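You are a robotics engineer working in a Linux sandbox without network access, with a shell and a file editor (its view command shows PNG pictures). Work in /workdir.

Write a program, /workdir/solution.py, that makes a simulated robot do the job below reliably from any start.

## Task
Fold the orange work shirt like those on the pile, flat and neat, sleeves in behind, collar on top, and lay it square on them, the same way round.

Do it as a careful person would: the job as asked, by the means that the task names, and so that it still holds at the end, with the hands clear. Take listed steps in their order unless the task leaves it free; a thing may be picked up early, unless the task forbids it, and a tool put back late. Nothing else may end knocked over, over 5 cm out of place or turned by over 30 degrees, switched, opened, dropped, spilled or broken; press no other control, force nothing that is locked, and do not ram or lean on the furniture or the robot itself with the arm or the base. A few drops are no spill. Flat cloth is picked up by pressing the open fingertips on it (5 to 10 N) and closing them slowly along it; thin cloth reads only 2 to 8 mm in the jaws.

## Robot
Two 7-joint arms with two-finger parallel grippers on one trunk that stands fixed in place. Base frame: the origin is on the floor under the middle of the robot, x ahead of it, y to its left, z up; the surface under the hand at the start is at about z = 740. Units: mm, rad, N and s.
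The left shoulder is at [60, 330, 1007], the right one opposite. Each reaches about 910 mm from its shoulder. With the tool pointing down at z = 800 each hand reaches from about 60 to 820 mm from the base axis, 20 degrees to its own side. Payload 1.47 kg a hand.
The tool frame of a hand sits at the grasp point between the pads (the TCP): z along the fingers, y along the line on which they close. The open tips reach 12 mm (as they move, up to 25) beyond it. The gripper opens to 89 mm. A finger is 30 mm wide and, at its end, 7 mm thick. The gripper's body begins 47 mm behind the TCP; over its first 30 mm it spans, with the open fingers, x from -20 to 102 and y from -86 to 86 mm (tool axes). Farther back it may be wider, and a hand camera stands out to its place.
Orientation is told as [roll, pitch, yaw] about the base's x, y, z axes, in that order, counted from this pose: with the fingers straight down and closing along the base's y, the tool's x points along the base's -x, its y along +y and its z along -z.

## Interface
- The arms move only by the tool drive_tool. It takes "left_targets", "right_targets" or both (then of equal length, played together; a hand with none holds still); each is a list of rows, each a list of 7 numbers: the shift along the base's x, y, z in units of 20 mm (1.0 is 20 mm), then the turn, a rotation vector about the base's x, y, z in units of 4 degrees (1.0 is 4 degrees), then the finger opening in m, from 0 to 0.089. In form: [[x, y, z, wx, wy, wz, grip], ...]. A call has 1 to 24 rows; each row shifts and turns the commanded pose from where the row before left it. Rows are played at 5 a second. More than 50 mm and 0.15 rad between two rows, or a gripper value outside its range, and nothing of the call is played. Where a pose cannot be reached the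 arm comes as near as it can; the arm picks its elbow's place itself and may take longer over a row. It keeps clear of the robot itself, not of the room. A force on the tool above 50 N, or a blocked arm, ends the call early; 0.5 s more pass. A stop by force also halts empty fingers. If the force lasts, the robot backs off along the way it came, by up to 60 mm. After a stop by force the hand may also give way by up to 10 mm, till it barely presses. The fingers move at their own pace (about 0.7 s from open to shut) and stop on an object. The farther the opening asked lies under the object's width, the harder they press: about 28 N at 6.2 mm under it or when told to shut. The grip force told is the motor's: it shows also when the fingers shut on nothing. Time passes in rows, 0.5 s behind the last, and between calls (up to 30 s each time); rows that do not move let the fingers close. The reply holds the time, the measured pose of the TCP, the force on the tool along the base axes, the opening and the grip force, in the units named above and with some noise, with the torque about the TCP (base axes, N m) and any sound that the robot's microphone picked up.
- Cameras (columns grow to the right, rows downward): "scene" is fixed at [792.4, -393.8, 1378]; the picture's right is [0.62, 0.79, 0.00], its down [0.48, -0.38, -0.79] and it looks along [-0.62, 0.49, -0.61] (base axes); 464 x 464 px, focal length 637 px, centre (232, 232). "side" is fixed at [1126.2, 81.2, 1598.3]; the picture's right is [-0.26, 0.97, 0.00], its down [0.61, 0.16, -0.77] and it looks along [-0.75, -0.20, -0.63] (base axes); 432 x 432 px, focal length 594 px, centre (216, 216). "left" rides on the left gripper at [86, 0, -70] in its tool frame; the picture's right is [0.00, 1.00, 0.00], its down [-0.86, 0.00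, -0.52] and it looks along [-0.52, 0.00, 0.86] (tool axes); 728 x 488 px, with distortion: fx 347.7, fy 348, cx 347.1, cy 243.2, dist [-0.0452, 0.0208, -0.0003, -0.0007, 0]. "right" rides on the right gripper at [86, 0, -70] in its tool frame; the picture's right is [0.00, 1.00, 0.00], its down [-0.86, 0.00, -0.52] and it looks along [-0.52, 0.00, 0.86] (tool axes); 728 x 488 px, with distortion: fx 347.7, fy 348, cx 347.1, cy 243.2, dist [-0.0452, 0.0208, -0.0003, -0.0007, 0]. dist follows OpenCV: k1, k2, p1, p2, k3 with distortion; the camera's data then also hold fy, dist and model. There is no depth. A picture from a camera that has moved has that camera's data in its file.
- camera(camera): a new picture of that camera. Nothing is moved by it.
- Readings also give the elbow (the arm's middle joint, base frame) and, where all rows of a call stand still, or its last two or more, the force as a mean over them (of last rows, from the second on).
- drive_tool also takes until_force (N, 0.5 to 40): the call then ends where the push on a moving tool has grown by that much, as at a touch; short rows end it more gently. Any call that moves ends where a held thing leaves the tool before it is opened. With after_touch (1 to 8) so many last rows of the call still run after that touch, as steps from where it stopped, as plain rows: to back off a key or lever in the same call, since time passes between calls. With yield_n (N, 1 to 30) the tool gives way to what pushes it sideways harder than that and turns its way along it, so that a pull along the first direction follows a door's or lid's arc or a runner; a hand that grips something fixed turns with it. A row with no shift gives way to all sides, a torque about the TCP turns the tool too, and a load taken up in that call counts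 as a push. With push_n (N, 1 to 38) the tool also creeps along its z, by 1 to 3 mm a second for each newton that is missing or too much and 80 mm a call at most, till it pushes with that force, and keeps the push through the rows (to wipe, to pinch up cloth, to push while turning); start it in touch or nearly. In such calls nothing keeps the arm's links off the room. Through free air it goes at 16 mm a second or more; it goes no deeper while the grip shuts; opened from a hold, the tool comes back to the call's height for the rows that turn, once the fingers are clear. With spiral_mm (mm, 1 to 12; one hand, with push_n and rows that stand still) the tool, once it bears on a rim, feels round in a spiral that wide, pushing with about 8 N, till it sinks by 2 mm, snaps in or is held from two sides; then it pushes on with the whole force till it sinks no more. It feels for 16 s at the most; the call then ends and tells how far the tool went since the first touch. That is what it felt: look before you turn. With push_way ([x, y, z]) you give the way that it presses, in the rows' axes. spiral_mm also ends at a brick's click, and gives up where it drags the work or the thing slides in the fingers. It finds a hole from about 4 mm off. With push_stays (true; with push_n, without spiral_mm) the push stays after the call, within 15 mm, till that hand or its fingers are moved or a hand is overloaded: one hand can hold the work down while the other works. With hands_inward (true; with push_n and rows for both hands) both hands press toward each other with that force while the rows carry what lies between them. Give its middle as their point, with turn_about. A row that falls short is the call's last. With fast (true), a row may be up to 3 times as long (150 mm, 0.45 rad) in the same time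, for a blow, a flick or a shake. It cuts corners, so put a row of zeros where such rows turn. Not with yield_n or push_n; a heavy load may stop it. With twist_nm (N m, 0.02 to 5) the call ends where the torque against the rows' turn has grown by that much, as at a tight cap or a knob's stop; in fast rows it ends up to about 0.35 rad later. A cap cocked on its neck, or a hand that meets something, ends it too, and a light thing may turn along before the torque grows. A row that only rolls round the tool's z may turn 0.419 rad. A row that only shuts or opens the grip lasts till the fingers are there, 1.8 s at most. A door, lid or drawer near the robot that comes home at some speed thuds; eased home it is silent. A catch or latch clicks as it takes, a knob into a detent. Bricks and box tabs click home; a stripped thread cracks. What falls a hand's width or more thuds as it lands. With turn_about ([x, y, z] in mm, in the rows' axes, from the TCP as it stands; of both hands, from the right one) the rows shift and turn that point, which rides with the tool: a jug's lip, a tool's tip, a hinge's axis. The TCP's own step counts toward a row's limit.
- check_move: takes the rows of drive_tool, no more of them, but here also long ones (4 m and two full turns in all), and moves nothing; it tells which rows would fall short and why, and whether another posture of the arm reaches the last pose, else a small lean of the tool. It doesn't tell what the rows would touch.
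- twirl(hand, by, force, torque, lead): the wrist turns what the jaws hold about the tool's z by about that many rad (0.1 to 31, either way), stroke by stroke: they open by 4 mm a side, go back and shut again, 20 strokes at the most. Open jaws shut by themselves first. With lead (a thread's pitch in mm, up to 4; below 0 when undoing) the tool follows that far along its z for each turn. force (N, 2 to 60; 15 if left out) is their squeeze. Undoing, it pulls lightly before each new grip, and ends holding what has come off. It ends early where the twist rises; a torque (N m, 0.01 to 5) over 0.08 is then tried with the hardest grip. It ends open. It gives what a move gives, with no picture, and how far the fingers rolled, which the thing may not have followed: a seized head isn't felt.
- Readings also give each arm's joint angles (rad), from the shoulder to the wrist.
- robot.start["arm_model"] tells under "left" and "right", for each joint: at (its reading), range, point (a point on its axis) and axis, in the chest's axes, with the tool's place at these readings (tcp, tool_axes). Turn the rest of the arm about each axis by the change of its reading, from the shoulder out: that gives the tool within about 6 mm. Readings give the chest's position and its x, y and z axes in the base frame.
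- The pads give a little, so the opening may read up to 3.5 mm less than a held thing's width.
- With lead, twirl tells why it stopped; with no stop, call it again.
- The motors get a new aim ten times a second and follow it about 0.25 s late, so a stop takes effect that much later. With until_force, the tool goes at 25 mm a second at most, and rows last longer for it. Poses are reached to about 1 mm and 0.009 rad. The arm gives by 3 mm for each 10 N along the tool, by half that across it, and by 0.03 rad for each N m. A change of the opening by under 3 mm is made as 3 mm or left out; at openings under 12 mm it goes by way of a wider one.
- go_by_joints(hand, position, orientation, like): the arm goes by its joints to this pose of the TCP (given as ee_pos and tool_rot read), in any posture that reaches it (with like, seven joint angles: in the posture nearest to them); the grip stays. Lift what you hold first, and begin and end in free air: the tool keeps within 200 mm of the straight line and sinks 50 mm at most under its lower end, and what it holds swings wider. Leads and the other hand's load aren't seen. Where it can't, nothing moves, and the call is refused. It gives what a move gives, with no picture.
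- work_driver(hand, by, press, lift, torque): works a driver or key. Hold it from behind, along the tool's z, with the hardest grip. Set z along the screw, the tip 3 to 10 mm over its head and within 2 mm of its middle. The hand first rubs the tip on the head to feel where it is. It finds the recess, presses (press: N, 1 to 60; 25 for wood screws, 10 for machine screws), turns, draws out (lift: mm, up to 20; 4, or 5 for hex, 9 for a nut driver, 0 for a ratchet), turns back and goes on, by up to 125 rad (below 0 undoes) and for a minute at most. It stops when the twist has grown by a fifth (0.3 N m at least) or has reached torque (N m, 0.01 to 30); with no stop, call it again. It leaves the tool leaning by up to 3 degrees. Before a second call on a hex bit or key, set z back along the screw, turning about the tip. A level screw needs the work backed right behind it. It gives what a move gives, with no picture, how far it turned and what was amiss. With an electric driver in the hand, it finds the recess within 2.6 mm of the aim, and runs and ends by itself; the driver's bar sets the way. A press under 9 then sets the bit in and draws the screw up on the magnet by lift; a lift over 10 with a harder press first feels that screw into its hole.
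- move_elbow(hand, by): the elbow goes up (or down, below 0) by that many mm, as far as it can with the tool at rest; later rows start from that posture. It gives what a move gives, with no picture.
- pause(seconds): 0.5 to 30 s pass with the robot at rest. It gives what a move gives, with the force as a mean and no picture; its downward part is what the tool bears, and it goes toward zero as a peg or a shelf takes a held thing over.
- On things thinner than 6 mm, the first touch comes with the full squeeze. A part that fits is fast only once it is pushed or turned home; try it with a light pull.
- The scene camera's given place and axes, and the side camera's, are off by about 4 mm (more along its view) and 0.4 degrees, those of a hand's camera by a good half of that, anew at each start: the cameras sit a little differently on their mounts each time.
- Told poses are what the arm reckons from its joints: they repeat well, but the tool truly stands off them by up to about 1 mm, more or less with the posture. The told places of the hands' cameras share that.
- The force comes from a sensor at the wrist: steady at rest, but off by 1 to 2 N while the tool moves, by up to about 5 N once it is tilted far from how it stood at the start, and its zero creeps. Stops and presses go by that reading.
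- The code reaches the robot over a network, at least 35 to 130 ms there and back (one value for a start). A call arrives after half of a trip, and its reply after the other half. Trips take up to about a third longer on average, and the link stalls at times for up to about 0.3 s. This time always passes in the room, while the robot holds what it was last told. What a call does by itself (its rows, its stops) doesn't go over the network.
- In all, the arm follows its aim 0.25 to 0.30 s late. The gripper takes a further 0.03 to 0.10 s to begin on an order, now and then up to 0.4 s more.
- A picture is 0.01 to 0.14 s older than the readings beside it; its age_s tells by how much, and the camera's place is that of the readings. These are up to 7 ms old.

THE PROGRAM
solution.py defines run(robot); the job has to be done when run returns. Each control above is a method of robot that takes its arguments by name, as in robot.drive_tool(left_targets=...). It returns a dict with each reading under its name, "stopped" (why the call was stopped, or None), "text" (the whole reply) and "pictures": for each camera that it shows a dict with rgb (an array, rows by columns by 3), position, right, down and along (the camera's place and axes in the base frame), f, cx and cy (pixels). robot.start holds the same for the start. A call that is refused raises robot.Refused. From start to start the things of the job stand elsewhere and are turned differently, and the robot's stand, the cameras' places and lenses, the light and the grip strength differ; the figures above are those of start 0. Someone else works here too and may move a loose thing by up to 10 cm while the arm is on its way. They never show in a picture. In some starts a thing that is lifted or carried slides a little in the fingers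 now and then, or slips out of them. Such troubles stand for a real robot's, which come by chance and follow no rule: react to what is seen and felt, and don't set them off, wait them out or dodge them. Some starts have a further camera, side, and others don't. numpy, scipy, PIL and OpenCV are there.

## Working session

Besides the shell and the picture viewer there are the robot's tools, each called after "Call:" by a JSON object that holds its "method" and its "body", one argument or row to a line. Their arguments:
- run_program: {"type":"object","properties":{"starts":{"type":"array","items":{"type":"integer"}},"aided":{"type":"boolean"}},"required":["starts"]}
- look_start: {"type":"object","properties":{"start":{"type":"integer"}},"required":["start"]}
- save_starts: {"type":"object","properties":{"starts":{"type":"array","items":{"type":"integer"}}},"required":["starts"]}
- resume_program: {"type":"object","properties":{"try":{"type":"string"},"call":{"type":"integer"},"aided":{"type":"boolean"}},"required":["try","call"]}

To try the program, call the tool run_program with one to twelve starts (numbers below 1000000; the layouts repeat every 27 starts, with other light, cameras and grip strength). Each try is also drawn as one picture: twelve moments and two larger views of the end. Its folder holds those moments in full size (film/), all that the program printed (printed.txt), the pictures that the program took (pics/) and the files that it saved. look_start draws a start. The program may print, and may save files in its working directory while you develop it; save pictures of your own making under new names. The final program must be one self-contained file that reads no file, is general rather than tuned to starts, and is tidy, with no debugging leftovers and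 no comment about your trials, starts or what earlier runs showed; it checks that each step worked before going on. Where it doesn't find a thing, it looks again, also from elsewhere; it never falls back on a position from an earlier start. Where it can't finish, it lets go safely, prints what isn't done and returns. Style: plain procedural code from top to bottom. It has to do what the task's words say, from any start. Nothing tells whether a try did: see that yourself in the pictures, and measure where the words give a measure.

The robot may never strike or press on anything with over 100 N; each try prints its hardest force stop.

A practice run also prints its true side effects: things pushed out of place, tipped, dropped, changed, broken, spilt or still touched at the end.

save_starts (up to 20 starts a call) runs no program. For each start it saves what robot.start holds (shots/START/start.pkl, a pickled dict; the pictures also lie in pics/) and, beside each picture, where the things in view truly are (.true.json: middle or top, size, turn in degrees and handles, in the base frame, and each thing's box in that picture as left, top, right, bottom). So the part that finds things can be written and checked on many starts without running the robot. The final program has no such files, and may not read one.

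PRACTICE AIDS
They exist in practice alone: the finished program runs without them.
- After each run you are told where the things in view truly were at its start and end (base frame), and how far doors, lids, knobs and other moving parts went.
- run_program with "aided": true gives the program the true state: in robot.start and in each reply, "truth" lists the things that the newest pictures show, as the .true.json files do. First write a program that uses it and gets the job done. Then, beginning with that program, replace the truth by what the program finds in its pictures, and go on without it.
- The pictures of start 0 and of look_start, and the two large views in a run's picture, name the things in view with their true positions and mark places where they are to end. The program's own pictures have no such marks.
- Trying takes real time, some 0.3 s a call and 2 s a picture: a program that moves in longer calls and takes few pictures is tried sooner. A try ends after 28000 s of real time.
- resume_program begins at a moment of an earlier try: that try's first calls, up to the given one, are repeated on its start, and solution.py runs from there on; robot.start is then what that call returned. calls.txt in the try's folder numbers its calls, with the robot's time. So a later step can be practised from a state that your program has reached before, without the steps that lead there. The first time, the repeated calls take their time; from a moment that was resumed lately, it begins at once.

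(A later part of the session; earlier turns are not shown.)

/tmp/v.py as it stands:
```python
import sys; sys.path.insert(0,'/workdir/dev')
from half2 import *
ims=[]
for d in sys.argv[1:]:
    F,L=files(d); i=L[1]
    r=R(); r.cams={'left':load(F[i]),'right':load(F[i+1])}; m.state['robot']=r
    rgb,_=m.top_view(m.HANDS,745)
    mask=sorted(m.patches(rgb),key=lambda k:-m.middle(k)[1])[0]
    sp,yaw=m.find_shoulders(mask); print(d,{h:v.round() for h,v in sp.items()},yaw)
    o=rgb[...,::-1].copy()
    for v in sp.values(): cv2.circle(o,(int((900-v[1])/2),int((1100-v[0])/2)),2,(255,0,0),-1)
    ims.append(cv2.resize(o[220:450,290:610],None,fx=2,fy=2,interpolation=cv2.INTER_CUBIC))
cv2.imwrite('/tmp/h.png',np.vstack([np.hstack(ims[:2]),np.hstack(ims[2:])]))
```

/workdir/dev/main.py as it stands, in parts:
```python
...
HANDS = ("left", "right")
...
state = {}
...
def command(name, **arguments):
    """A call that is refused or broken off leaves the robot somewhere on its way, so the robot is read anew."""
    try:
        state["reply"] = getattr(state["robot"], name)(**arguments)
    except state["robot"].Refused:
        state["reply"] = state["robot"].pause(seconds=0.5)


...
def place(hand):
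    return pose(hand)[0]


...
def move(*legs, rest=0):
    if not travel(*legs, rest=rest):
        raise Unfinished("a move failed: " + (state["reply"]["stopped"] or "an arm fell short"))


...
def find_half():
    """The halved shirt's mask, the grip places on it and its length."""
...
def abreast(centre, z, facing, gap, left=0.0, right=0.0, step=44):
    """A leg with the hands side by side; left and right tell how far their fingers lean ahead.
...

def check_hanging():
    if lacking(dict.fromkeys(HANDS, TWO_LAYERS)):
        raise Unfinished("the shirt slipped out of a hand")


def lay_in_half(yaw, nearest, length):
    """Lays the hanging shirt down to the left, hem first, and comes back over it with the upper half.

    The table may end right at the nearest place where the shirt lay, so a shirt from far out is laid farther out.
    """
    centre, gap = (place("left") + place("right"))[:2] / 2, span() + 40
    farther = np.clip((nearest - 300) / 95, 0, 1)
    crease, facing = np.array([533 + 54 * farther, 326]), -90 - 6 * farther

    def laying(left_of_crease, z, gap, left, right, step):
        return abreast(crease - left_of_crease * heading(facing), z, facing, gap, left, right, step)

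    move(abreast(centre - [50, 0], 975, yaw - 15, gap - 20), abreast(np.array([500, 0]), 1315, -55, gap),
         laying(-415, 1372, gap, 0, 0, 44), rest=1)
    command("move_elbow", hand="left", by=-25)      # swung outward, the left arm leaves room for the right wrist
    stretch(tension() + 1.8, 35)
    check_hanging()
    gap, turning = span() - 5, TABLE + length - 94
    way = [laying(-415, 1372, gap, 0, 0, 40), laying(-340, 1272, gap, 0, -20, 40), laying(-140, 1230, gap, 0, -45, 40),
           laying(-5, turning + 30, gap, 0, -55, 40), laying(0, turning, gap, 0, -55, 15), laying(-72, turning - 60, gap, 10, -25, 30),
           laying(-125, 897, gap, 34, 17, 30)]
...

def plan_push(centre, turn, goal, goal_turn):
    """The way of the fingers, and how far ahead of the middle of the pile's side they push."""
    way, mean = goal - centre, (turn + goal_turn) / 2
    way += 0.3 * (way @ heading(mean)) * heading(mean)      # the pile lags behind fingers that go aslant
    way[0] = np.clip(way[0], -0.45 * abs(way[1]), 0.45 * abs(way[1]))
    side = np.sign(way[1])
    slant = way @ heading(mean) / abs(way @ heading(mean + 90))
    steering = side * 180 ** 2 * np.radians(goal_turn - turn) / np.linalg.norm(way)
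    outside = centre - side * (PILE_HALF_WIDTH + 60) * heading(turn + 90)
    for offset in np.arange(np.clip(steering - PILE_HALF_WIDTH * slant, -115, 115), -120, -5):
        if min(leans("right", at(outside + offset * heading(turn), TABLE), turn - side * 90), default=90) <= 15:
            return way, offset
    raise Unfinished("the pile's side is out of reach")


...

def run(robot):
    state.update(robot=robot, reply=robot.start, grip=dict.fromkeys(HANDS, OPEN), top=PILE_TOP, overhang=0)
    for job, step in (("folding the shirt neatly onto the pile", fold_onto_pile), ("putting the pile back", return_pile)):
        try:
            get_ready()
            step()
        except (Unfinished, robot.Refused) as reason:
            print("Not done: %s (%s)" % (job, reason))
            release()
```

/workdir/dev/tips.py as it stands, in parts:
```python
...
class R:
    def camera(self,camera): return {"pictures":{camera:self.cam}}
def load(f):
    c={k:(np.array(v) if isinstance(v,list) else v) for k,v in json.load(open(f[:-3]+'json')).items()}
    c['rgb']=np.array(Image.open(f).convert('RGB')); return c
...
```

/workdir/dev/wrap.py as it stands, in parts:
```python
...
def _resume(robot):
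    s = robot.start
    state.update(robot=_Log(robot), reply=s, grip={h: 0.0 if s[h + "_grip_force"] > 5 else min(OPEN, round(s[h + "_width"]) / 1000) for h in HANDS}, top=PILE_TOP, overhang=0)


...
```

```bash
cd /workdir && cat > dev/mk_relay.py <<'E'
import sys,re
s=open('dev/main.py').read()
f=s[s.index('def lay_in_half('):s.index('def plan_push(')]
f=f[:f.index('    move(abreast(centre - [50')]+f[f.index('    check_hanging()'):]
open('solution.py','w').write(s+open('dev/wrap.py').read()+'\n\n'+f+'''
def run(robot):
    _resume(robot)
    lay_in_half(0, %s, %s)
    find_half()
'''%(sys.argv[1],sys.argv[2]))
E
python3 dev/mk_relay.py 395 352; sed -n 19,26p runs/058_start27012/calls.txt
```

```text
19 35.8 s drive_tool
20 37.3 s drive_tool
21 38.8 s move_elbow
22 39.8 s drive_tool
23 40.8 s drive_tool
24 41.8 s drive_tool
25 42.7 s drive_tool
26 45.9 s drive_tool
```

Call:
{"method": "resume_program", "body": {
  "try": "058_start27012",
  "call": 25
}}

```text
start 27012: the program crashed; ended at 112 s after 33 calls; force stops 0; side effects: none; picture: runs/059_start27012/film.png
truly, at the start (base frame, mm): orange work shirt middle [579.0, 85.0, 759.0], its own corners (two of the hem, then the upper outer ends) [[560.0, 335.0, 742.0], [448.0, -98.0, 745.0], [620.0, -110.0, 741.0], [646.0, 274.0, 741.0]], the middle of its top edge [677.0, 38.0, 742.0], 37% lying open; folded orange work shirt middle [601.0, -459.0, 789.0], turned -89.0 degrees; folded orange work shirt middle [611.0, -450.0, 769.0], turned -88.0 degrees; folded orange work shirt middle [608.0, -459.0, 749.0], turned -91.0 degrees
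truly, at the end (base frame, mm): orange work shirt middle [757.0, 137.0, 761.0], its own corners (two of the hem, then the upper outer ends) [[812.0, 22.0, 741.0], [698.0, -77.0, 742.0], [624.0, 48.0, 741.0], [777.0, 171.0, 759.0]], the middle of its top edge [799.0, 217.0, 756.0], 22% lying open
7,2.3 
#18 d12 t=92.5/626 l[780, 252, 974] F[0.3, -0.4, -0.1] w3.2 J-0.4,1.0,1.1,0.9,-0.8,1.3,-1.3 r[375, 277, 959] F[-0.4, -0.4, 0.3] w3.5 J1.0,0.4,0.0,1.7,0.4,0.6,2.4 
#19 d6 t=94.5/642 l[776, 195, 917] F[0.2, 0.2, 0.0] w3.2 J-0.5,1.2,1.2,0.9,-0.5,1.2,-1.4 r[369, 228, 921] F[-0.2, -0.5, 0.1] w3.5 J1.2,0.8,-0.2,0.9,0.0,1.5,2.8 
   view 3 740.0
   measure_hem -> [-280, 114]
#21 d4 t=96.1/655 l[774, 183, 874] F[0.1, 0.0, 0.1] w3.2 J-0.5,1.5,1.3,0.9,-0.4,1.2,-1.5 r[366, 215, 884] F[0.2, -0.5, 0.2] w3.5 J1.2,0.9,-0.2,0.9,-0.1,1.6,2.9 
#22 d2 t=97.8/668 l[786, 181, 874] F[0.3, 0.0, 0.0] w3.2 J-0.5,1.5,1.3,0.9,-0.4,1.1,-1.5 r[353, 216, 884] F[0.1, -0.5, 0.1] w3.5 J1.3,0.9,-0.2,1.0,-0.1,1.6,2.9 
#23 d2 t=98.8/676 l[798, 180, 874] F[0.2, 0.2, -0.1] w3.2 J-0.5,1.5,1.3,0.9,-0.4,1.0,-1.5 r[340, 217, 885] F[-0.1, -0.3, 0.0] w3.5 J1.3,0.9,-0.2,1.0,-0.1,1.5,2.9 
#24 d2 t=99.8/684 l[801, 179, 873] F[0.1, 0.2, -0.2] w3.2 J-0.5,1.5,1.4,0.9,-0.5,1.0,-1.5 r[336, 218, 884] F[0.0, -0.6, 0.1] w3.5 J1.3,0.9,-0.2,1.0,-0.1,1.5,2.9 
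#25 d8 t=101.9/706 l[768, 104, 784] F[0.9, -0.3, 2.1] w3.2 J-0.3,1.5,1.2,0.9,-0.5,1.0,-1.4 r[362, 143, 785] F[0.2, -0.6, 0.2] w3.5 J1.2,1.1,-0.2,0.9,-0.0,1.7,2.8 
#26 d4 t=104.3/723 l[767, 103, 893] F[0.2, 0.0, 0.1] w32.0 J-0.4,1.3,1.2,0.9,-0.5,1.1,-1.3 r[362, 143, 894] F[0.1, -0.5, -0.1] w31.7 J1.2,0.9,-0.2,0.9,-0.0,1.8,2.8 
#27 d12 t=108.0/726 l[572, 269, 1175] F[0.2, -0.1, 0.1] w89.0 J-1.9,0.5,2.3,1.9,-0.5,1.0,0.2 r[515, 21, 1175] F[0.1, -0.4, 0.4] w89.0 J1.0,0.1,-0.2,1.4,-0.5,1.3,1.1 
#28 d2 t=109.3/727 l[542, 295, 1222] F[0.4, 0.0, 0.1] w89.0 J-2.1,0.5,2.4,1.8,-0.5,1.2,0.4 r[542, 0, 1222] F[0.1, -0.6, 0.3] w89.0 J0.9,0.1,-0.2,1.4,-0.3,1.3,0.8 
   view 4 752.0
   measure_half -> [None, 0, 'it has no straight fold']
#31 d3 t=111.5/732 l[468, 398, 1220] F[0.3, 0.0, 0.2] w89.0 J-2.2,0.8,2.5,2.0,-0.6,1.3,0.3 r[468, -40, 1222] F[-0.1, -0.4, 0.2] w89.0 J1.0,-0.2,-0.2,1.7,-0.4,1.3,0.9 
   view 5 752.0
   measure_half -> [None, 0, 'it has no straight fold']
Traceback (most recent call last):
  File "solution.py", line 787, in run
    find_half()
    ~~~~~~~~~^^
  File "solution.py", line 411, in find_half
    raise Unfinished("the shirt is not well halved: " + fault)
<run_path>.Unfinished: the shirt is not well halved: it has no straight fold
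```

```bash
cd /workdir && cut -c1-190 runs/059_start27012/printed.txt | head -40; python3 - <<'E'
import cv2,numpy as np,glob
F=sorted(f for f in glob.glob('runs/059_start27012/pics/*left.png') if '/000' not in f)
ims=[cv2.resize(cv2.imread(f),(543,364)) for f in F[:4]]
cv2.imwrite('/tmp/a.png',np.vstack([np.hstack(ims[:2]),np.hstack(ims[2:4])]))
E
```

```text
#1 d12 t=45.7/280 l[767, 206, 1193] F[-0.4, -0.5, 0.2] w3.5 J-0.4,0.7,1.1,1.0,-0.8,1.2,-1.2 r[369, 228, 1169] F[0.2, -0.3, 0.2] w3.8 J0.6,0.1,0.4,1.7,0.5,0.7,2.3 
#2 d12 t=48.8/304 l[780, 251, 974] F[-0.3, 0.1, -0.4] w3.5 J-0.4,1.0,1.0,0.9,-0.8,1.3,-1.3 r[375, 278, 958] F[0.4, -0.2, -0.1] w3.8 J1.0,0.4,0.1,1.7,0.4,0.5,2.5 
#3 d6 t=51.4/321 l[776, 194, 917] F[-0.3, 0.2, -0.1] w3.5 J-0.5,1.2,1.2,0.9,-0.6,1.2,-1.4 r[370, 227, 922] F[0.4, -0.6, -0.3] w3.8 J1.2,0.8,-0.1,1.0,-0.0,1.5,2.8 
   view 1 740.0
   measure_hem -> [76, 101]
#5 d12 t=54.8/347 l[784, 305, 1022] F[-0.4, -0.2, -0.3] w3.5 J-0.4,0.9,1.0,0.9,-0.8,1.4,-1.4 r[380, 327, 988] F[0.1, -0.3, 0.4] w3.8 J0.7,0.5,0.5,1.7,0.9,0.1,1.9 
#6 d12 t=58.5/374 l[746, 41, 1274] F[-0.5, -0.2, -0.6] w3.2 J-0.2,0.7,1.1,0.9,-0.9,1.0,-1.0 r[352, 65, 1268] F[0.3, -0.1, -0.3] w3.8 J0.6,-0.2,0.2,1.5,0.3,1.4,2.5 
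#7 d12 t=62.3/399 l[727, -96, 1376] F[-0.7, 0.3, -0.6] w3.2 J0.1,0.8,1.0,0.8,-1.2,0.5,-0.6 r[332, -72, 1396] F[0.9, -0.2, -0.2] w3.8 J0.5,-0.1,0.2,0.9,0.0,1.9,2.4 
#8 d2 t=63.2/406 l[727, -95, 1377] F[-0.7, 0.1, -0.6] w3.2 J0.1,0.8,1.0,0.8,-1.2,0.5,-0.6 r[333, -72, 1396] F[0.8, -0.3, -0.2] w3.8 J0.5,-0.1,0.2,0.9,0.0,1.9,2.4 
#9 d12 t=66.4/430 l[768, 207, 1192] F[0.3, 0.4, -1.2] w3.2 J-0.4,0.7,1.2,1.0,-0.8,1.2,-1.2 r[370, 228, 1168] F[0.4, 0.3, 0.0] w3.8 J0.6,0.1,0.3,1.7,0.6,0.7,2.3 
#10 d12 t=69.6/456 l[780, 251, 975] F[-0.2, 0.0, -0.3] w3.2 J-0.4,1.0,1.1,0.9,-0.8,1.3,-1.3 r[376, 277, 959] F[0.6, -0.3, 0.3] w3.8 J1.0,0.4,0.0,1.7,0.4,0.5,2.4 
#11 d6 t=72.2/475 l[776, 194, 918] F[-0.1, 0.0, -0.2] w3.2 J-0.5,1.2,1.2,0.9,-0.5,1.2,-1.4 r[369, 228, 922] F[0.4, -0.6, -0.3] w3.8 J1.2,0.8,-0.1,0.9,-0.0,1.5,2.8 
   view 2 740.0
   measure_hem -> [88, 114]
#13 d12 t=76.5/507 l[785, 305, 1022] F[-0.4, 0.0, -0.5] w3.2 J-0.4,0.9,1.0,0.9,-0.8,1.4,-1.4 r[381, 327, 989] F[0.0, -0.4, 0.4] w3.5 J0.7,0.5,0.5,1.7,0.9,0.1,1.8 
#14 d12 t=80.3/537 l[745, 40, 1274] F[-0.3, -0.1, -0.4] w3.2 J-0.2,0.7,1.1,0.9,-0.9,1.0,-1.0 r[353, 65, 1269] F[0.2, -0.2, 0.2] w3.8 J0.6,-0.2,0.2,1.5,0.3,1.4,2.5 
#15 d12 t=84.0/565 l[727, -95, 1376] F[0.2, 0.1, -1.1] w3.2 J0.1,0.8,1.0,0.8,-1.1,0.5,-0.6 r[332, -73, 1396] F[-0.2, -0.1, 0.6] w3.5 J0.6,-0.1,0.2,0.9,0.0,2.0,2.4 
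#16 d2 t=85.0/572 l[727, -95, 1376] F[0.4, 0.1, -1.1] w3.2 J0.1,0.8,1.0,0.8,-1.1,0.5,-0.6 r[333, -71, 1395] F[0.0, -0.4, 0.2] w3.5 J0.6,-0.1,0.2,0.9,0.0,1.9,2.4 
#17 d12 t=88.8/599 l[767, 206, 1193] F[0.2, -0.1, -0.8] w3.2 J-0.4,0.7,1.2,1.0,-0.8,1.2,-1.2 r[370, 228, 1169] F[-0.5, -0.4, 0.6] w3.5 J0.7,0.0,0.3,1.8,0.6,0.7,2.3 
#18 d12 t=92.5/626 l[780, 252, 974] F[0.3, -0.4, -0.1] w3.2 J-0.4,1.0,1.1,0.9,-0.8,1.3,-1.3 r[375, 277, 959] F[-0.4, -0.4, 0.3] w3.5 J1.0,0.4,0.0,1.7,0.4,0.6,2.4 
#19 d6 t=94.5/642 l[776, 195, 917] F[0.2, 0.2, 0.0] w3.2 J-0.5,1.2,1.2,0.9,-0.5,1.2,-1.4 r[369, 228, 921] F[-0.2, -0.5, 0.1] w3.5 J1.2,0.8,-0.2,0.9,0.0,1.5,2.8 
   view 3 740.0
   measure_hem -> [-280, 114]
#21 d4 t=96.1/655 l[774, 183, 874] F[0.1, 0.0, 0.1] w3.2 J-0.5,1.5,1.3,0.9,-0.4,1.2,-1.5 r[366, 215, 884] F[0.2, -0.5, 0.2] w3.5 J1.2,0.9,-0.2,0.9,-0.1,1.6,2.9 
#22 d2 t=97.8/668 l[786, 181, 874] F[0.3, 0.0, 0.0] w3.2 J-0.5,1.5,1.3,0.9,-0.4,1.1,-1.5 r[353, 216, 884] F[0.1, -0.5, 0.1] w3.5 J1.3,0.9,-0.2,1.0,-0.1,1.6,2.9 
#23 d2 t=98.8/676 l[798, 180, 874] F[0.2, 0.2, -0.1] w3.2 J-0.5,1.5,1.3,0.9,-0.4,1.0,-1.5 r[340, 217, 885] F[-0.1, -0.3, 0.0] w3.5 J1.3,0.9,-0.2,1.0,-0.1,1.5,2.9 
#24 d2 t=99.8/684 l[801, 179, 873] F[0.1, 0.2, -0.2] w3.2 J-0.5,1.5,1.4,0.9,-0.5,1.0,-1.5 r[336, 218, 884] F[0.0, -0.6, 0.1] w3.5 J1.3,0.9,-0.2,1.0,-0.1,1.5,2.9 
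#25 d8 t=101.9/706 l[768, 104, 784] F[0.9, -0.3, 2.1] w3.2 J-0.3,1.5,1.2,0.9,-0.5,1.0,-1.4 r[362, 143, 785] F[0.2, -0.6, 0.2] w3.5 J1.2,1.1,-0.2,0.9,-0.0,1.7,2.8 
#26 d4 t=104.3/723 l[767, 103, 893] F[0.2, 0.0, 0.1] w32.0 J-0.4,1.3,1.2,0.9,-0.5,1.1,-1.3 r[362, 143, 894] F[0.1, -0.5, -0.1] w31.7 J1.2,0.9,-0.2,0.9,-0.0,1.8,2.8 
#27 d12 t=108.0/726 l[572, 269, 1175] F[0.2, -0.1, 0.1] w89.0 J-1.9,0.5,2.3,1.9,-0.5,1.0,0.2 r[515, 21, 1175] F[0.1, -0.4, 0.4] w89.0 J1.0,0.1,-0.2,1.4,-0.5,1.3,1.1 
#28 d2 t=109.3/727 l[542, 295, 1222] F[0.4, 0.0, 0.1] w89.0 J-2.1,0.5,2.4,1.8,-0.5,1.2,0.4 r[542, 0, 1222] F[0.1, -0.6, 0.3] w89.0 J0.9,0.1,-0.2,1.4,-0.3,1.3,0.8 
   view 4 752.0
   measure_half -> [None, 0, 'it has no straight fold']
#31 d3 t=111.5/732 l[468, 398, 1220] F[0.3, 0.0, 0.2] w89.0 J-2.2,0.8,2.5,2.0,-0.6,1.3,0.3 r[468, -40, 1222] F[-0.1, -0.4, 0.2] w89.0 J1.0,-0.2,-0.2,1.7,-0.4,1.3,0.9 
   view 5 752.0
   measure_half -> [None, 0, 'it has no straight fold']
Traceback (most recent call last):
```

View /tmp/a.png

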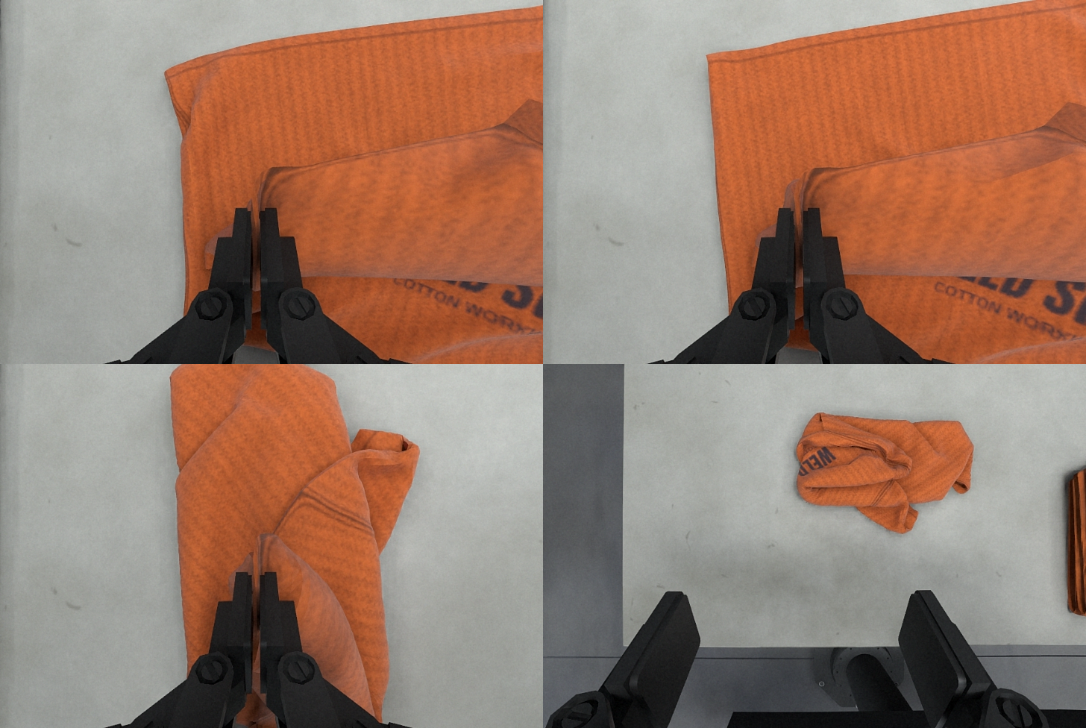

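View /workdir/runs/059_start27012/film.png

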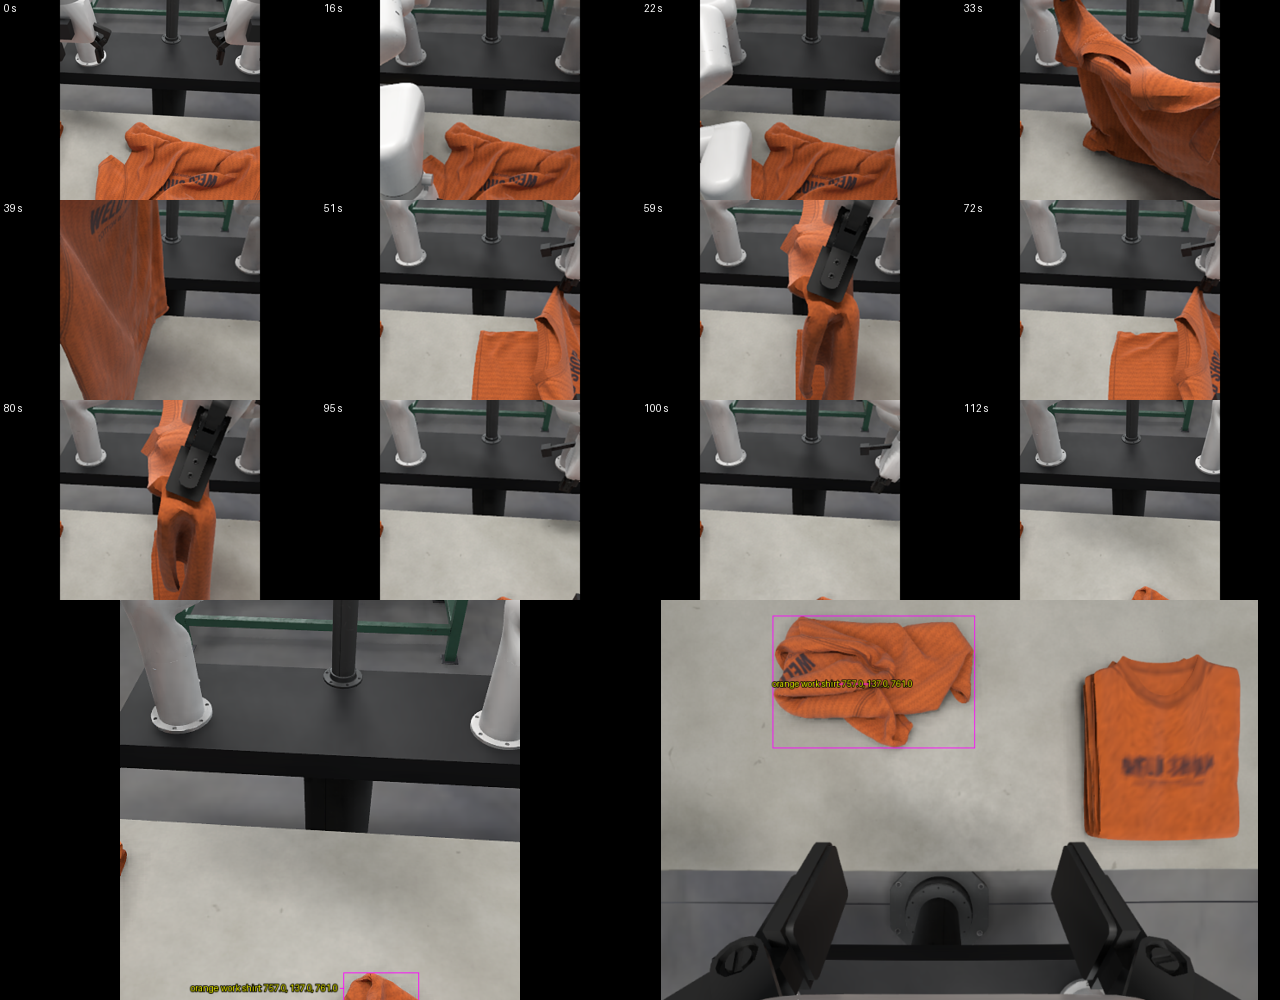

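```bash
cd /workdir && cat > dev/t_look.py <<'E'


def run(robot):
    _resume(robot)
    for h in ("left", "right", "scene", "side"):
        try:
            state["robot"].camera(camera=h)
        except robot.Refused:
            pass
    command("pause", seconds=1)
    print({h: place(h).round().tolist() for h in HANDS})
E
cat dev/main.py dev/wrap.py dev/t_look.py > solution.py
```

```text
(no output)
```

Call:
{"method": "resume_program", "body": {
  "try": "058_start27012",
  "call": 25
}}

```text
start 27012: the program ran to its end; ended at 44 s after 5 calls; force stops 0; side effects: wear tee is still touched; picture: runs/060_start27012/film.png
truly, at the start (base frame, mm): orange work shirt middle [579.0, 85.0, 759.0], its own corners (two of the hem, then the upper outer ends) [[560.0, 335.0, 742.0], [448.0, -98.0, 745.0], [620.0, -110.0, 741.0], [646.0, 274.0, 741.0]], the middle of its top edge [677.0, 38.0, 742.0], 37% lying open; folded orange work shirt middle [601.0, -459.0, 789.0], turned -89.0 degrees; folded orange work shirt middle [611.0, -450.0, 769.0], turned -88.0 degrees; folded orange work shirt middle [608.0, -459.0, 749.0], turned -91.0 degrees
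truly, at the end (base frame, mm): orange work shirt middle [568.0, -83.0, 1122.0], its own corners (two of the hem, then the upper outer ends) [[839.0, -112.0, 795.0], [391.0, -28.0, 749.0], [338.0, -118.0, 1209.0], [778.0, -128.0, 1269.0]], the middle of its top edge [537.0, -141.0, 1366.0], 13% lying open
#5 p0 t=44.5/22 l[730, -95, 1375] F[-1.9, 0.1, -0.4] w3.5 J0.1,0.8,1.0,0.8,-1.2,0.4,-0.6 r[330, -71, 1395] F[1.9, -0.3, -0.5] w3.5 J0.5,-0.2,0.2,1.0,0.1,1.9,2.4 
{'left': [751.0, -108.0, 1372.0], 'right': [337.0, -64.0, 1372.0]}
```

Call:
{"method": "resume_program", "body": {
  "try": "054_start27017",
  "call": 23
}}

```text
start 27017: the program ran to its end; ended at 42 s after 5 calls; force stops 0; side effects: wear tee is still touched; picture: runs/061_start27017/film.png
truly, at the start (base frame, mm): orange work shirt middle [488.0, 48.0, 759.0], its own corners (two of the hem, then the upper outer ends) [[419.0, 288.0, 742.0], [396.0, -158.0, 745.0], [567.0, -135.0, 741.0], [516.0, 246.0, 741.0]], the middle of its top edge [594.0, 22.0, 742.0], 37% lying open
truly, at the end (base frame, mm): orange work shirt middle [549.0, -78.0, 1133.0], its own corners (two of the hem, then the upper outer ends) [[790.0, -53.0, 789.0], [330.0, -48.0, 782.0], [294.0, -95.0, 1233.0], [749.0, -128.0, 1256.0]], the middle of its top edge [532.0, -144.0, 1352.0], 14% lying open
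#5 p0 t=42.4/32 l[716, -84, 1379] F[-2.1, 0.3, -0.5] w5.2 J0.1,0.7,1.1,0.8,-1.0,0.6,-0.7 r[331, -86, 1395] F[1.8, -0.1, -0.7] w4.4 J0.4,-0.2,0.2,1.0,0.1,1.9,2.3 
{'left': [736.0, -97.0, 1373.0], 'right': [338.0, -80.0, 1372.0]}
```

Call:
{"method": "resume_program", "body": {
  "try": "053_start789121",
  "call": 22
}}

```text
start 789121: the program ran to its end; ended at 41 s after 5 calls; force stops 0; side effects: wear tee is still touched; picture: runs/062_start789121/film.png
truly, at the start (base frame, mm): orange work shirt middle [386.0, -1.0, 759.0], its own corners (two of the hem, then the upper outer ends) [[270.0, 221.0, 742.0], [339.0, -221.0, 745.0], [501.0, -163.0, 741.0], [373.0, 199.0, 741.0]], the middle of its top edge [496.0, -5.0, 742.0], 37% lying open; folded orange work shirt middle [530.0, -524.0, 789.0], turned -99.0 degrees; folded orange work shirt middle [542.0, -527.0, 769.0], turned -98.0 degrees; folded orange work shirt middle [535.0, -529.0, 749.0], turned -101.0 degrees
truly, at the end (base frame, mm): orange work shirt middle [524.0, -67.0, 1152.0], its own corners (two of the hem, then the upper outer ends) [[743.0, -54.0, 793.0], [278.0, -34.0, 815.0], [335.0, -106.0, 1247.0], [723.0, -133.0, 1282.0]], the middle of its top edge [524.0, -136.0, 1316.0], 15% lying open
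#5 p0 t=40.8/25 l[708, -76, 1379] F[-1.8, 0.1, -0.7] w3.6 J0.0,0.7,1.1,0.8,-1.0,0.7,-0.6 r[330, -94, 1396] F[2.0, -0.1, -0.8] w3.6 J0.3,-0.2,0.3,1.0,0.1,2.0,2.2 
{'left': [729.0, -89.0, 1372.0], 'right': [337.0, -89.0, 1372.0]}
```

```bash
cd /workdir && python3 - <<'E'
import cv2,numpy as np,glob
rows=[]
for d in ('060_start27012','061_start27017','062_start789121'):
    F=sorted(f for f in glob.glob('runs/%s/pics/*.png'%d) if '/000' not in f)
    ims=[cv2.imread(f) for f in F]
    ims=[cv2.resize(i,(int(i.shape[1]*340/i.shape[0]),340)) for i in ims]
    r=np.hstack(ims); rows.append(np.pad(r,((0,0),(0,1700-r.shape[1]),(0,0))))
cv2.imwrite('/tmp/a.png',np.vstack(rows))
E
```

```text
(no output)
```

View /tmp/a.png

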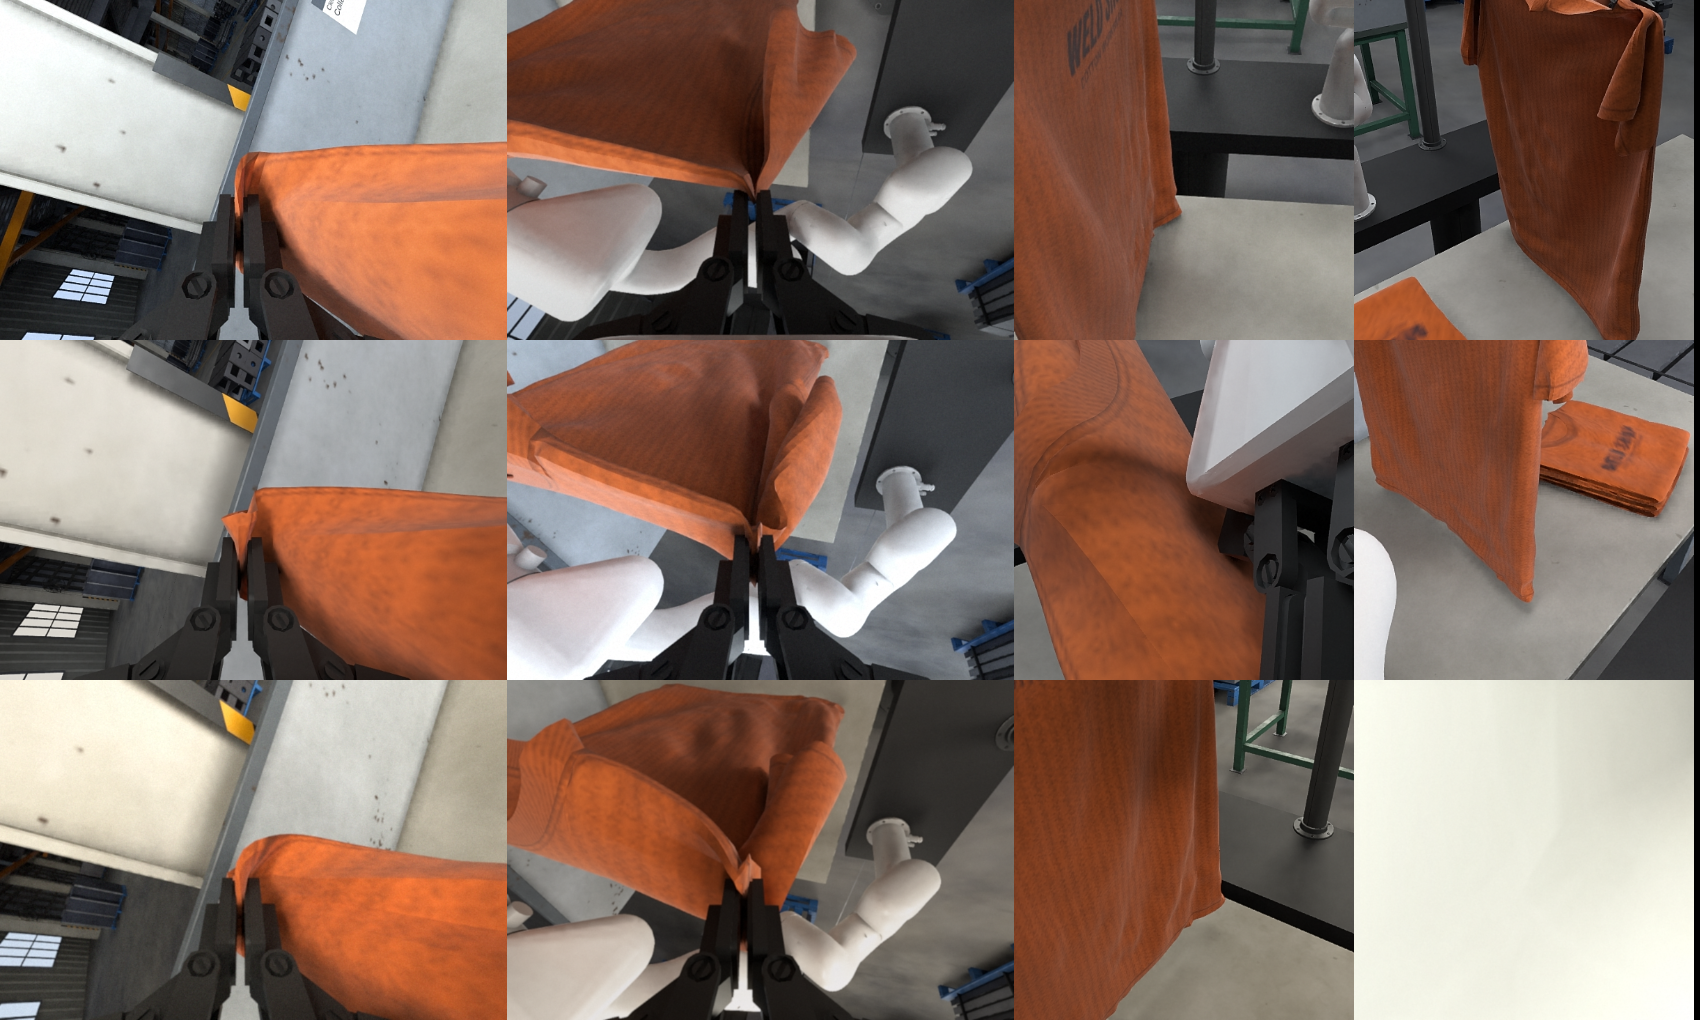

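```bash
cd /workdir && for v in 040 043 046 050; do echo "== $v"; grep -n "take_hold(\|24 \* way\|\* way for" dev/main_$v.py; done; diff <(sed -n '/^def take_hold/,/^def plan_push/p' dev/main_046.py) <(sed -n '/^def take_hold/,/^def plan_push/p' dev/main_050.py); ls -d runs/048* runs/049*; python3 - <<'E'
import pickle,os,re,glob,numpy as np
G=dict(pickle.load(open('/tmp/corr4.pkl','rb')))
for b in ('046','047','050','051','052','053','054'):
    X=np.array([v for n,v in G.items() if n[:3]==b]); print(b,'crease skew',np.round(X[:,0]-X[:,2]).tolist())
for f in sorted(glob.glob('runs/05[058]_*/log.txt')):
    Ls=[l for l in open(f) if l[0]=='#']
    k=next(i for i,l in enumerate(Ls) if re.match(r'#\d+ m0',l))
    e=next(i for i in range(k+1,len(Ls)) if ' d12' in Ls[i])
    out=[]
    for l in Ls[k:e]:
        P=[np.array(eval(x)) for x in re.findall(r'\[[^\]]*\]',l)]
        out.append("%d:%.1f"%(np.linalg.norm(P[0]-P[2]),(P[3][0]-P[1][0])/2))
    j=next(i for i,l in enumerate(Ls) if ' d8 ' in l)
    print(f[5:-8].ljust(17),'w',[re.findall(r' w([\d.]+)',l) for l in (Ls[j+1],Ls[j+2],Ls[e-1])],' '.join(out))
E
```

```text
== 040
349:    return {hand: extreme(edge, way) - 24 * way for hand, way in ways.items()}, angle_of(out)
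419:def take_hold(mask, spots, yaw, opening, least):
445:        if take_hold(shirt, spots, yaw, 0.045, dict.fromkeys(HANDS, TWO_LAYERS)):
551:        if take_hold(half, spots, yaw, 0.06, {"left": TWO_LAYERS, "right": FOUR_LAYERS}):
== 043
356:    return {hand: extreme(edge, way) - 24 * way for hand, way in ways.items()}, angle_of(out)
427:def take_hold(mask, spots, yaw, opening, least):
453:        if take_hold(shirt, spots, yaw, 0.045, dict.fromkeys(HANDS, TWO_LAYERS)):
565:        if take_hold(half, spots, yaw, 0.06, {"left": TWO_LAYERS, "right": FOUR_LAYERS}):
== 046
356:    return {hand: extreme(edge, way) - 24 * way for hand, way in ways.items()}, angle_of(out)
427:def take_hold(mask, spots, yaw, opening, least):
453:        if take_hold(shirt, spots, yaw, 0.045, dict.fromkeys(HANDS, TWO_LAYERS)):
565:        if take_hold(half, spots, yaw, 0.068, {"left": TWO_LAYERS, "right": least}):
== 050
365:    return {hand: extreme(edge, way) - 24 * way for hand, way in ways.items()}, angle_of(out)
437:def take_hold(mask, spots, yaw, opening, least):
463:        if take_hold(shirt, spots, yaw, 0.045, dict.fromkeys(HANDS, TWO_LAYERS)):
576:        if take_hold(half, spots, yaw, 0.068, {"left": TWO_LAYERS, "right": least}):
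50a51
>     command("move_elbow", hand="left", by=-25)      # swung outward, the left arm leaves room for the right wrist
runs/048_start143
runs/049_start143
046 crease skew [10.0, -0.0, 6.0, 6.0, 4.0, 1.0, 2.0, 0.0, 13.0, -2.0, -7.0]
047 crease skew [-9.0, 10.0, 4.0, -1.0, 11.0, -1.0, 2.0, -3.0, -6.0, -7.0]
050 crease skew [-4.0, 2.0, 12.0, -4.0, -2.0, -4.0, 2.0, -7.0, -7.0, 2.0, -3.0, 4.0]
051 crease skew [4.0, 10.0, -2.0, -2.0, -0.0, 2.0, -2.0, 4.0, -0.0, 6.0, 12.0, -11.0]
052 crease skew [-2.0, -14.0, -6.0, -4.0, 3.0, 4.0, -1.0, -1.0, -11.0, 2.0, 2.0, -1.0]
053 crease skew [1.0, -2.0, -15.0, 2.0, -10.0, 6.0, -10.0, -8.0, 1.0, -6.0, -9.0, -14.0]
054 crease skew [4.0, -2.0, -0.0, -1.0, -2.0, -11.0, 2.0, 9.0, 14.0, 8.0, -5.0, -10.0]
050_start162      w [['3.5', '4.8'], ['3.5', '4.5'], ['3.5', '4.5']] 360:0.6 371:1.2 379:1.8 383:2.3
050_start163      w [['3.6', '6.9'], ['3.6', '3.6'], ['3.6', '3.6']] 364:0.8 375:1.4 384:2.2
050_start164      w [['8.3', '6.5'], ['4.1', '3.2'], ['4.1', '3.2']] 354:0.5 366:1.4 372:2.0
050_start165      w [['3.6', '3.9'], ['3.6', '3.9'], ['3.6', '3.6']] 363:0.6 374:1.1 383:2.0
050_start166      w [['4.1', '5.4'], ['4.1', '3.7'], ['4.1', '3.1']] 358:0.8 368:1.6 375:2.1
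050_start167      w [['6.0', '4.8'], ['5.2', '4.3'], ['4.8', '4.3']] 360:0.9 371:1.9 378:2.5
050_start168      w [['3.6', '4.0'], ['3.6', '4.0'], ['3.6', '3.6']] 364:0.7 375:1.6 382:1.9
050_start169      w [['6.0', '6.0'], ['5.2', '3.6'], ['5.2', '3.6']] 359:0.8 371:1.9 376:2.3
050_start170      w [['5.2', '3.2'], ['4.8', '3.2'], ['4.8', '2.8']] 359:0.4 371:1.1 377:1.9
050_start171      w [['88.8', '88.8'], ['88.8', '88.8'], ['3.9', '3.9']] 357:0.6 368:1.2 374:2.2
050_start185      w [['3.6', '3.6'], ['3.3', '3.6'], ['3.3', '3.6']] 357:1.9 369:3.0 374:3.6
050_start201      w [['4.1', '4.8'], ['4.1', '4.4'], ['3.7', '4.4']] 359:0.4 372:1.0 379:1.4 385:1.9
055_start27017    w [['6.0', '4.8'], ['5.2', '4.4'], ['5.2', '4.4']] 360:0.6 371:1.4 379:2.2
055_start891233   w [['4.0', '6.4'], ['4.0', '3.6'], ['3.6', '3.6']] 357:0.9 368:1.8 373:2.7
058_start2008     w [['5.9', '5.9'], ['5.9', '4.1'], ['4.9', '3.5']] 361:0.9 371:2.2
058_start2022     w [['5.6', '3.6'], ['5.2', '3.6'], ['5.2', '3.6']] 361:0.4 371:1.1 379:1.9
058_start27001    w [['6.0', '4.4'], ['3.9', '4.4'], ['3.9', '3.9']] 360:0.3 371:0.9 379:1.6
058_start27010    w [['3.9', '5.7'], ['3.9', '3.3'], ['3.9', '3.3']] 366:0.2 378:0.9 385:1.8
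058_start27012    w [['3.5', '4.8'], ['3.5', '4.5'], ['3.5', '3.5']] 367:0.5 379:0.7 388:1.2 395:0.9 401:1.9
058_start27017    w [['4.0', '5.6'], ['4.0', '3.6'], ['4.0', '3.6']] 360:1.4 371:2.2 376:2.7
058_start27025    w [['88.8', '88.8'], ['88.8', '88.8'], ['4.1', '3.3']] 361:1.6 372:2.6 377:3.3
058_start456791   w [['6.4', '5.6'], ['4.0', '3.5'], ['4.0', '3.5']] 362:0.8 373:1.9 378:2.5
058_start5408     w [['4.0', '5.0'], ['4.0', '3.3'], ['3.6', '3.3']] 354:1.1 365:1.9 371:2.6
058_start5423     w [['4.0', '5.9'], ['4.0', '3.5'], ['3.5', '3.5']] 359:1.1 371:2.1 377:2.9
058_start789121   w [['5.6', '5.2'], ['3.6', '4.9'], ['3.6', '3.6']] 362:0.8 372:1.7 379:2.3
058_start891233   w [['4.4', '5.6'], ['4.0', '3.6'], ['4.0', '3.6']] 355:0.6 367:1.2 374:1.5 380:2.4
```

```bash
cd /workdir && diff dev/main_046.py dev/main_050.py; grep '^#' runs/047_start120/log.txt | sed -n 7,16p | cut -c1-200;  grep '^#' runs/058_start27012/log.txt | sed -n 7,12p | cut -c1-200; grep -h "Not done" runs/04[0-9]_*/printed.txt
```

```text
73,75c73,74
< def holding(hand, tip, yaw, lean=0.0, toward=0.0):
<     """The pose with the wanted lean, or leaning as much farther from the shoulder as the reach asks."""
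<     turn = tool(yaw, lean, toward)
---
> def in_reach(hand, tip, turn):
>     """The pose, leaning as much farther from the shoulder as the reach asks."""
83a83,86
> def holding(hand, tip, yaw, lean=0.0, toward=0.0):
>     return in_reach(hand, tip, tool(yaw, lean, toward))
> 
> 
115a119,123
> def shifted(hand, by):
>     tip, turn = pose(hand)
>     return in_reach(hand, tip + by, turn)
> 
> 
230c238,239
<         move({"left": (place("left") + more,), "right": (place("right") - more,)}, rest=1)
---
>         if not travel({"left": shifted("left", more), "right": shifted("right", -more)}, rest=1):
>             break
234c243
<     travel({hand: (None, None, 0.032) for hand in HANDS}, {hand: (place(hand) + [0, 0, 110],) for hand in HANDS})
---
>     travel({hand: (None, None, 0.032) for hand in HANDS}, {hand: shifted(hand, [0, 0, 110]) for hand in HANDS})
420a430
>     A right hand that leans ahead also turns outward, which keeps its wrist clear of the left arm.
422c432
<     side = gap / 2 * heading(facing + 90)
---
>     side, outward = gap / 2 * heading(facing + 90), facing - 0.2 * max(right, 0)
424c434
<             "right": holding("right", at(centre - side, z + 0.42 * min(right, 0)), facing, right, facing), "step": step}
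---
>             "right": holding("right", at(centre - side, z + 0.42 * min(right, 0)), outward, right, outward), "step": step}
476a487
>     command("move_elbow", hand="left", by=-25)      # swung outward, the left arm leaves room for the right wrist
579c590
<         near = centre + (25 - length / 2 - 0.2 * turn + forward) * ahead + (left - 2) * across
---
>         near = centre + (25 - length / 2 - 0.2 * turn + forward) * ahead + (left - 4) * across
585,586c596
<     # With its elbow over the shoulder the left arm would have to swing round quickly on the way.
<     command("move_elbow", hand="left", by=-40)
---
>     command("move_elbow", hand="left", by=-40)      # from over the shoulder it would have to swing round too quickly
#14 d4 t=19.3/60 l[732, 224, 780] F[0.2, -0.2, 0.4] w44.9 J0.2,1.0,-0.0,1.1,0.0,1.0,0.2 r[744, -109, 782] F[-0.1, -0.1, 0.3] w44.9 J0.3,1.1,0.0,0.9,-0.1,1.1,0.3 
#15 d8 t=22.7/153 l[734, 224, 769] F[-0.3, 1.2, 7.2] w17.3 J0.2,1.0,-0.0,1.1,0.0,1.0,0.2 r[746, -107, 768] F[-0.5, 0.5, 7.6] w16.7 J0.3,1.1,0.0,0.9,-0.1,1.0,0.3 
#16 d2 t=28.5/277 l[734, 224, 769] F[0.0, 0.9, 6.7] w7.5 J0.2,1.0,-0.0,1.1,0.0,1.0,0.2 r[746, -108, 767] F[0.0, -0.1, 6.2] w3.1 J0.3,1.1,0.0,0.9,-0.1,1.0,0.3 
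#17 d3 t=29.7/311 l[712, 223, 842] F[-0.1, -0.1, 0.0] w7.5 J0.2,0.8,-0.0,1.3,0.0,1.1,0.2 r[724, -109, 840] F[-0.1, 0.0, -0.2] w3.1 J0.3,0.9,0.0,1.1,-0.1,1.1,0.3 
#18 d12 t=33.6/421 l[662, 154, 1214] F[-0.3, 0.0, -0.8] w7.1 J0.2,0.3,0.1,1.1,-0.1,1.3,-0.4 r[451, -111, 1215] F[0.0, 0.0, -0.5] w3.1 J0.4,-0.0,0.1,1.4,0.0,1.7,1.2 
#19 d12 t=37.4/502 l[708, -92, 1379] F[-1.7, 0.3, -1.4] w6.8 J0.4,0.5,0.3,0.9,-0.3,0.5,-0.9 r[350, -74, 1396] F[0.9, -0.6, -0.5] w3.1 J0.5,-0.1,0.2,0.9,0.0,1.9,2.4 
#20 d2 t=38.4/522 l[713, -94, 1378] F[-2.5, 0.8, -1.3] w6.8 J0.4,0.6,0.3,0.8,-0.3,0.5,-1.0 r[344, -73, 1396] F[1.7, -0.8, -0.5] w3.1 J0.5,-0.1,0.2,1.0,0.0,1.9,2.4 
#21 d2 t=39.4/540 l[716, -94, 1379] F[-3.2, 0.7, -1.1] w6.8 J0.4,0.6,0.3,0.8,-0.3,0.5,-1.0 r[341, -73, 1396] F[2.6, -0.9, -0.7] w3.1 J0.5,-0.1,0.2,1.0,0.0,1.9,2.4 
#22 d12 t=42.6/599 l[756, 209, 1192] F[-1.1, 0.6, -1.4] w6.5 J-0.0,0.5,0.3,1.0,-0.1,1.1,-1.5 r[383, 226, 1170] F[0.3, -1.0, -0.7] w3.1 J0.6,0.1,0.4,1.7,0.6,0.7,2.3 
#23 d12 t=45.8/655 l[768, 252, 976] F[-0.6, 0.3, -0.7] w6.5 J-0.1,0.8,0.3,0.9,-0.1,1.3,-1.5 r[388, 276, 959] F[0.4, -0.4, -0.1] w3.1 J1.0,0.4,0.1,1.7,0.3,0.6,2.5 
#14 d4 t=18.6/51 l[734, 225, 783] F[0.1, -0.1, 0.1] w44.8 J0.2,1.0,-0.0,1.1,0.0,1.1,0.2 r[742, -116, 782] F[-0.1, -0.1, 0.1] w44.8 J0.3,1.1,0.0,0.9,-0.0,1.1,0.3 
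#15 d8 t=21.8/108 l[737, 226, 769] F[-0.4, 0.8, 6.8] w16.0 J0.2,1.0,-0.0,1.1,0.0,1.0,0.2 r[744, -116, 768] F[-0.1, -0.4, 7.2] w16.3 J0.3,1.1,0.0,0.9,-0.0,1.1,0.3 
#16 d2 t=27.6/245 l[737, 226, 769] F[-0.6, 0.5, 6.8] w3.5 J0.2,1.0,-0.0,1.1,0.0,1.0,0.2 r[744, -116, 768] F[0.2, 0.3, 6.2] w4.8 J0.3,1.1,0.0,0.9,-0.0,1.1,0.3 
#17 d3 t=28.9/282 l[715, 225, 843] F[-0.2, 0.0, -0.4] w3.5 J0.2,0.8,-0.0,1.2,0.0,1.1,0.2 r[722, -117, 842] F[0.1, 0.0, -0.2] w4.5 J0.3,0.9,0.0,1.1,-0.0,1.1,0.3 
#18 d12 t=32.8/352 l[666, 156, 1212] F[0.0, -0.1, -0.3] w3.5 J0.2,0.3,0.1,1.1,-0.1,1.3,-0.4 r[446, -116, 1216] F[0.1, 0.2, -0.5] w4.5 J0.4,-0.1,0.0,1.4,0.0,1.7,1.2 
#19 d12 t=35.8/396 l[713, -94, 1379] F[-0.9, 0.0, 0.1] w3.5 J0.4,0.5,0.3,0.9,-0.3,0.4,-0.9 r[346, -73, 1395] F[0.6, 0.0, -0.6] w4.5 J0.5,-0.1,0.2,1.0,0.0,1.9,2.4 
Not done: the shirt lies on the pile, but not neatly
Not done: the controller broke the call off; the robot may have moved
Not done: the controller broke the call off; the robot may have moved
Not done: the controller broke the call off; the robot may have moved
Not done: the controller broke the call off; the robot may have moved
Not done: the controller broke the call off; the robot may have moved
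Not done: the controller broke the call off; the robot may have moved
Not done: the controller broke the call off; the robot may have moved
Not done: a move failed: stopped in row 2 (left hand): the arm was blocked (arm near the other arm); the commanded pose is now the measured one
Not done: a move failed: an arm fell short
```

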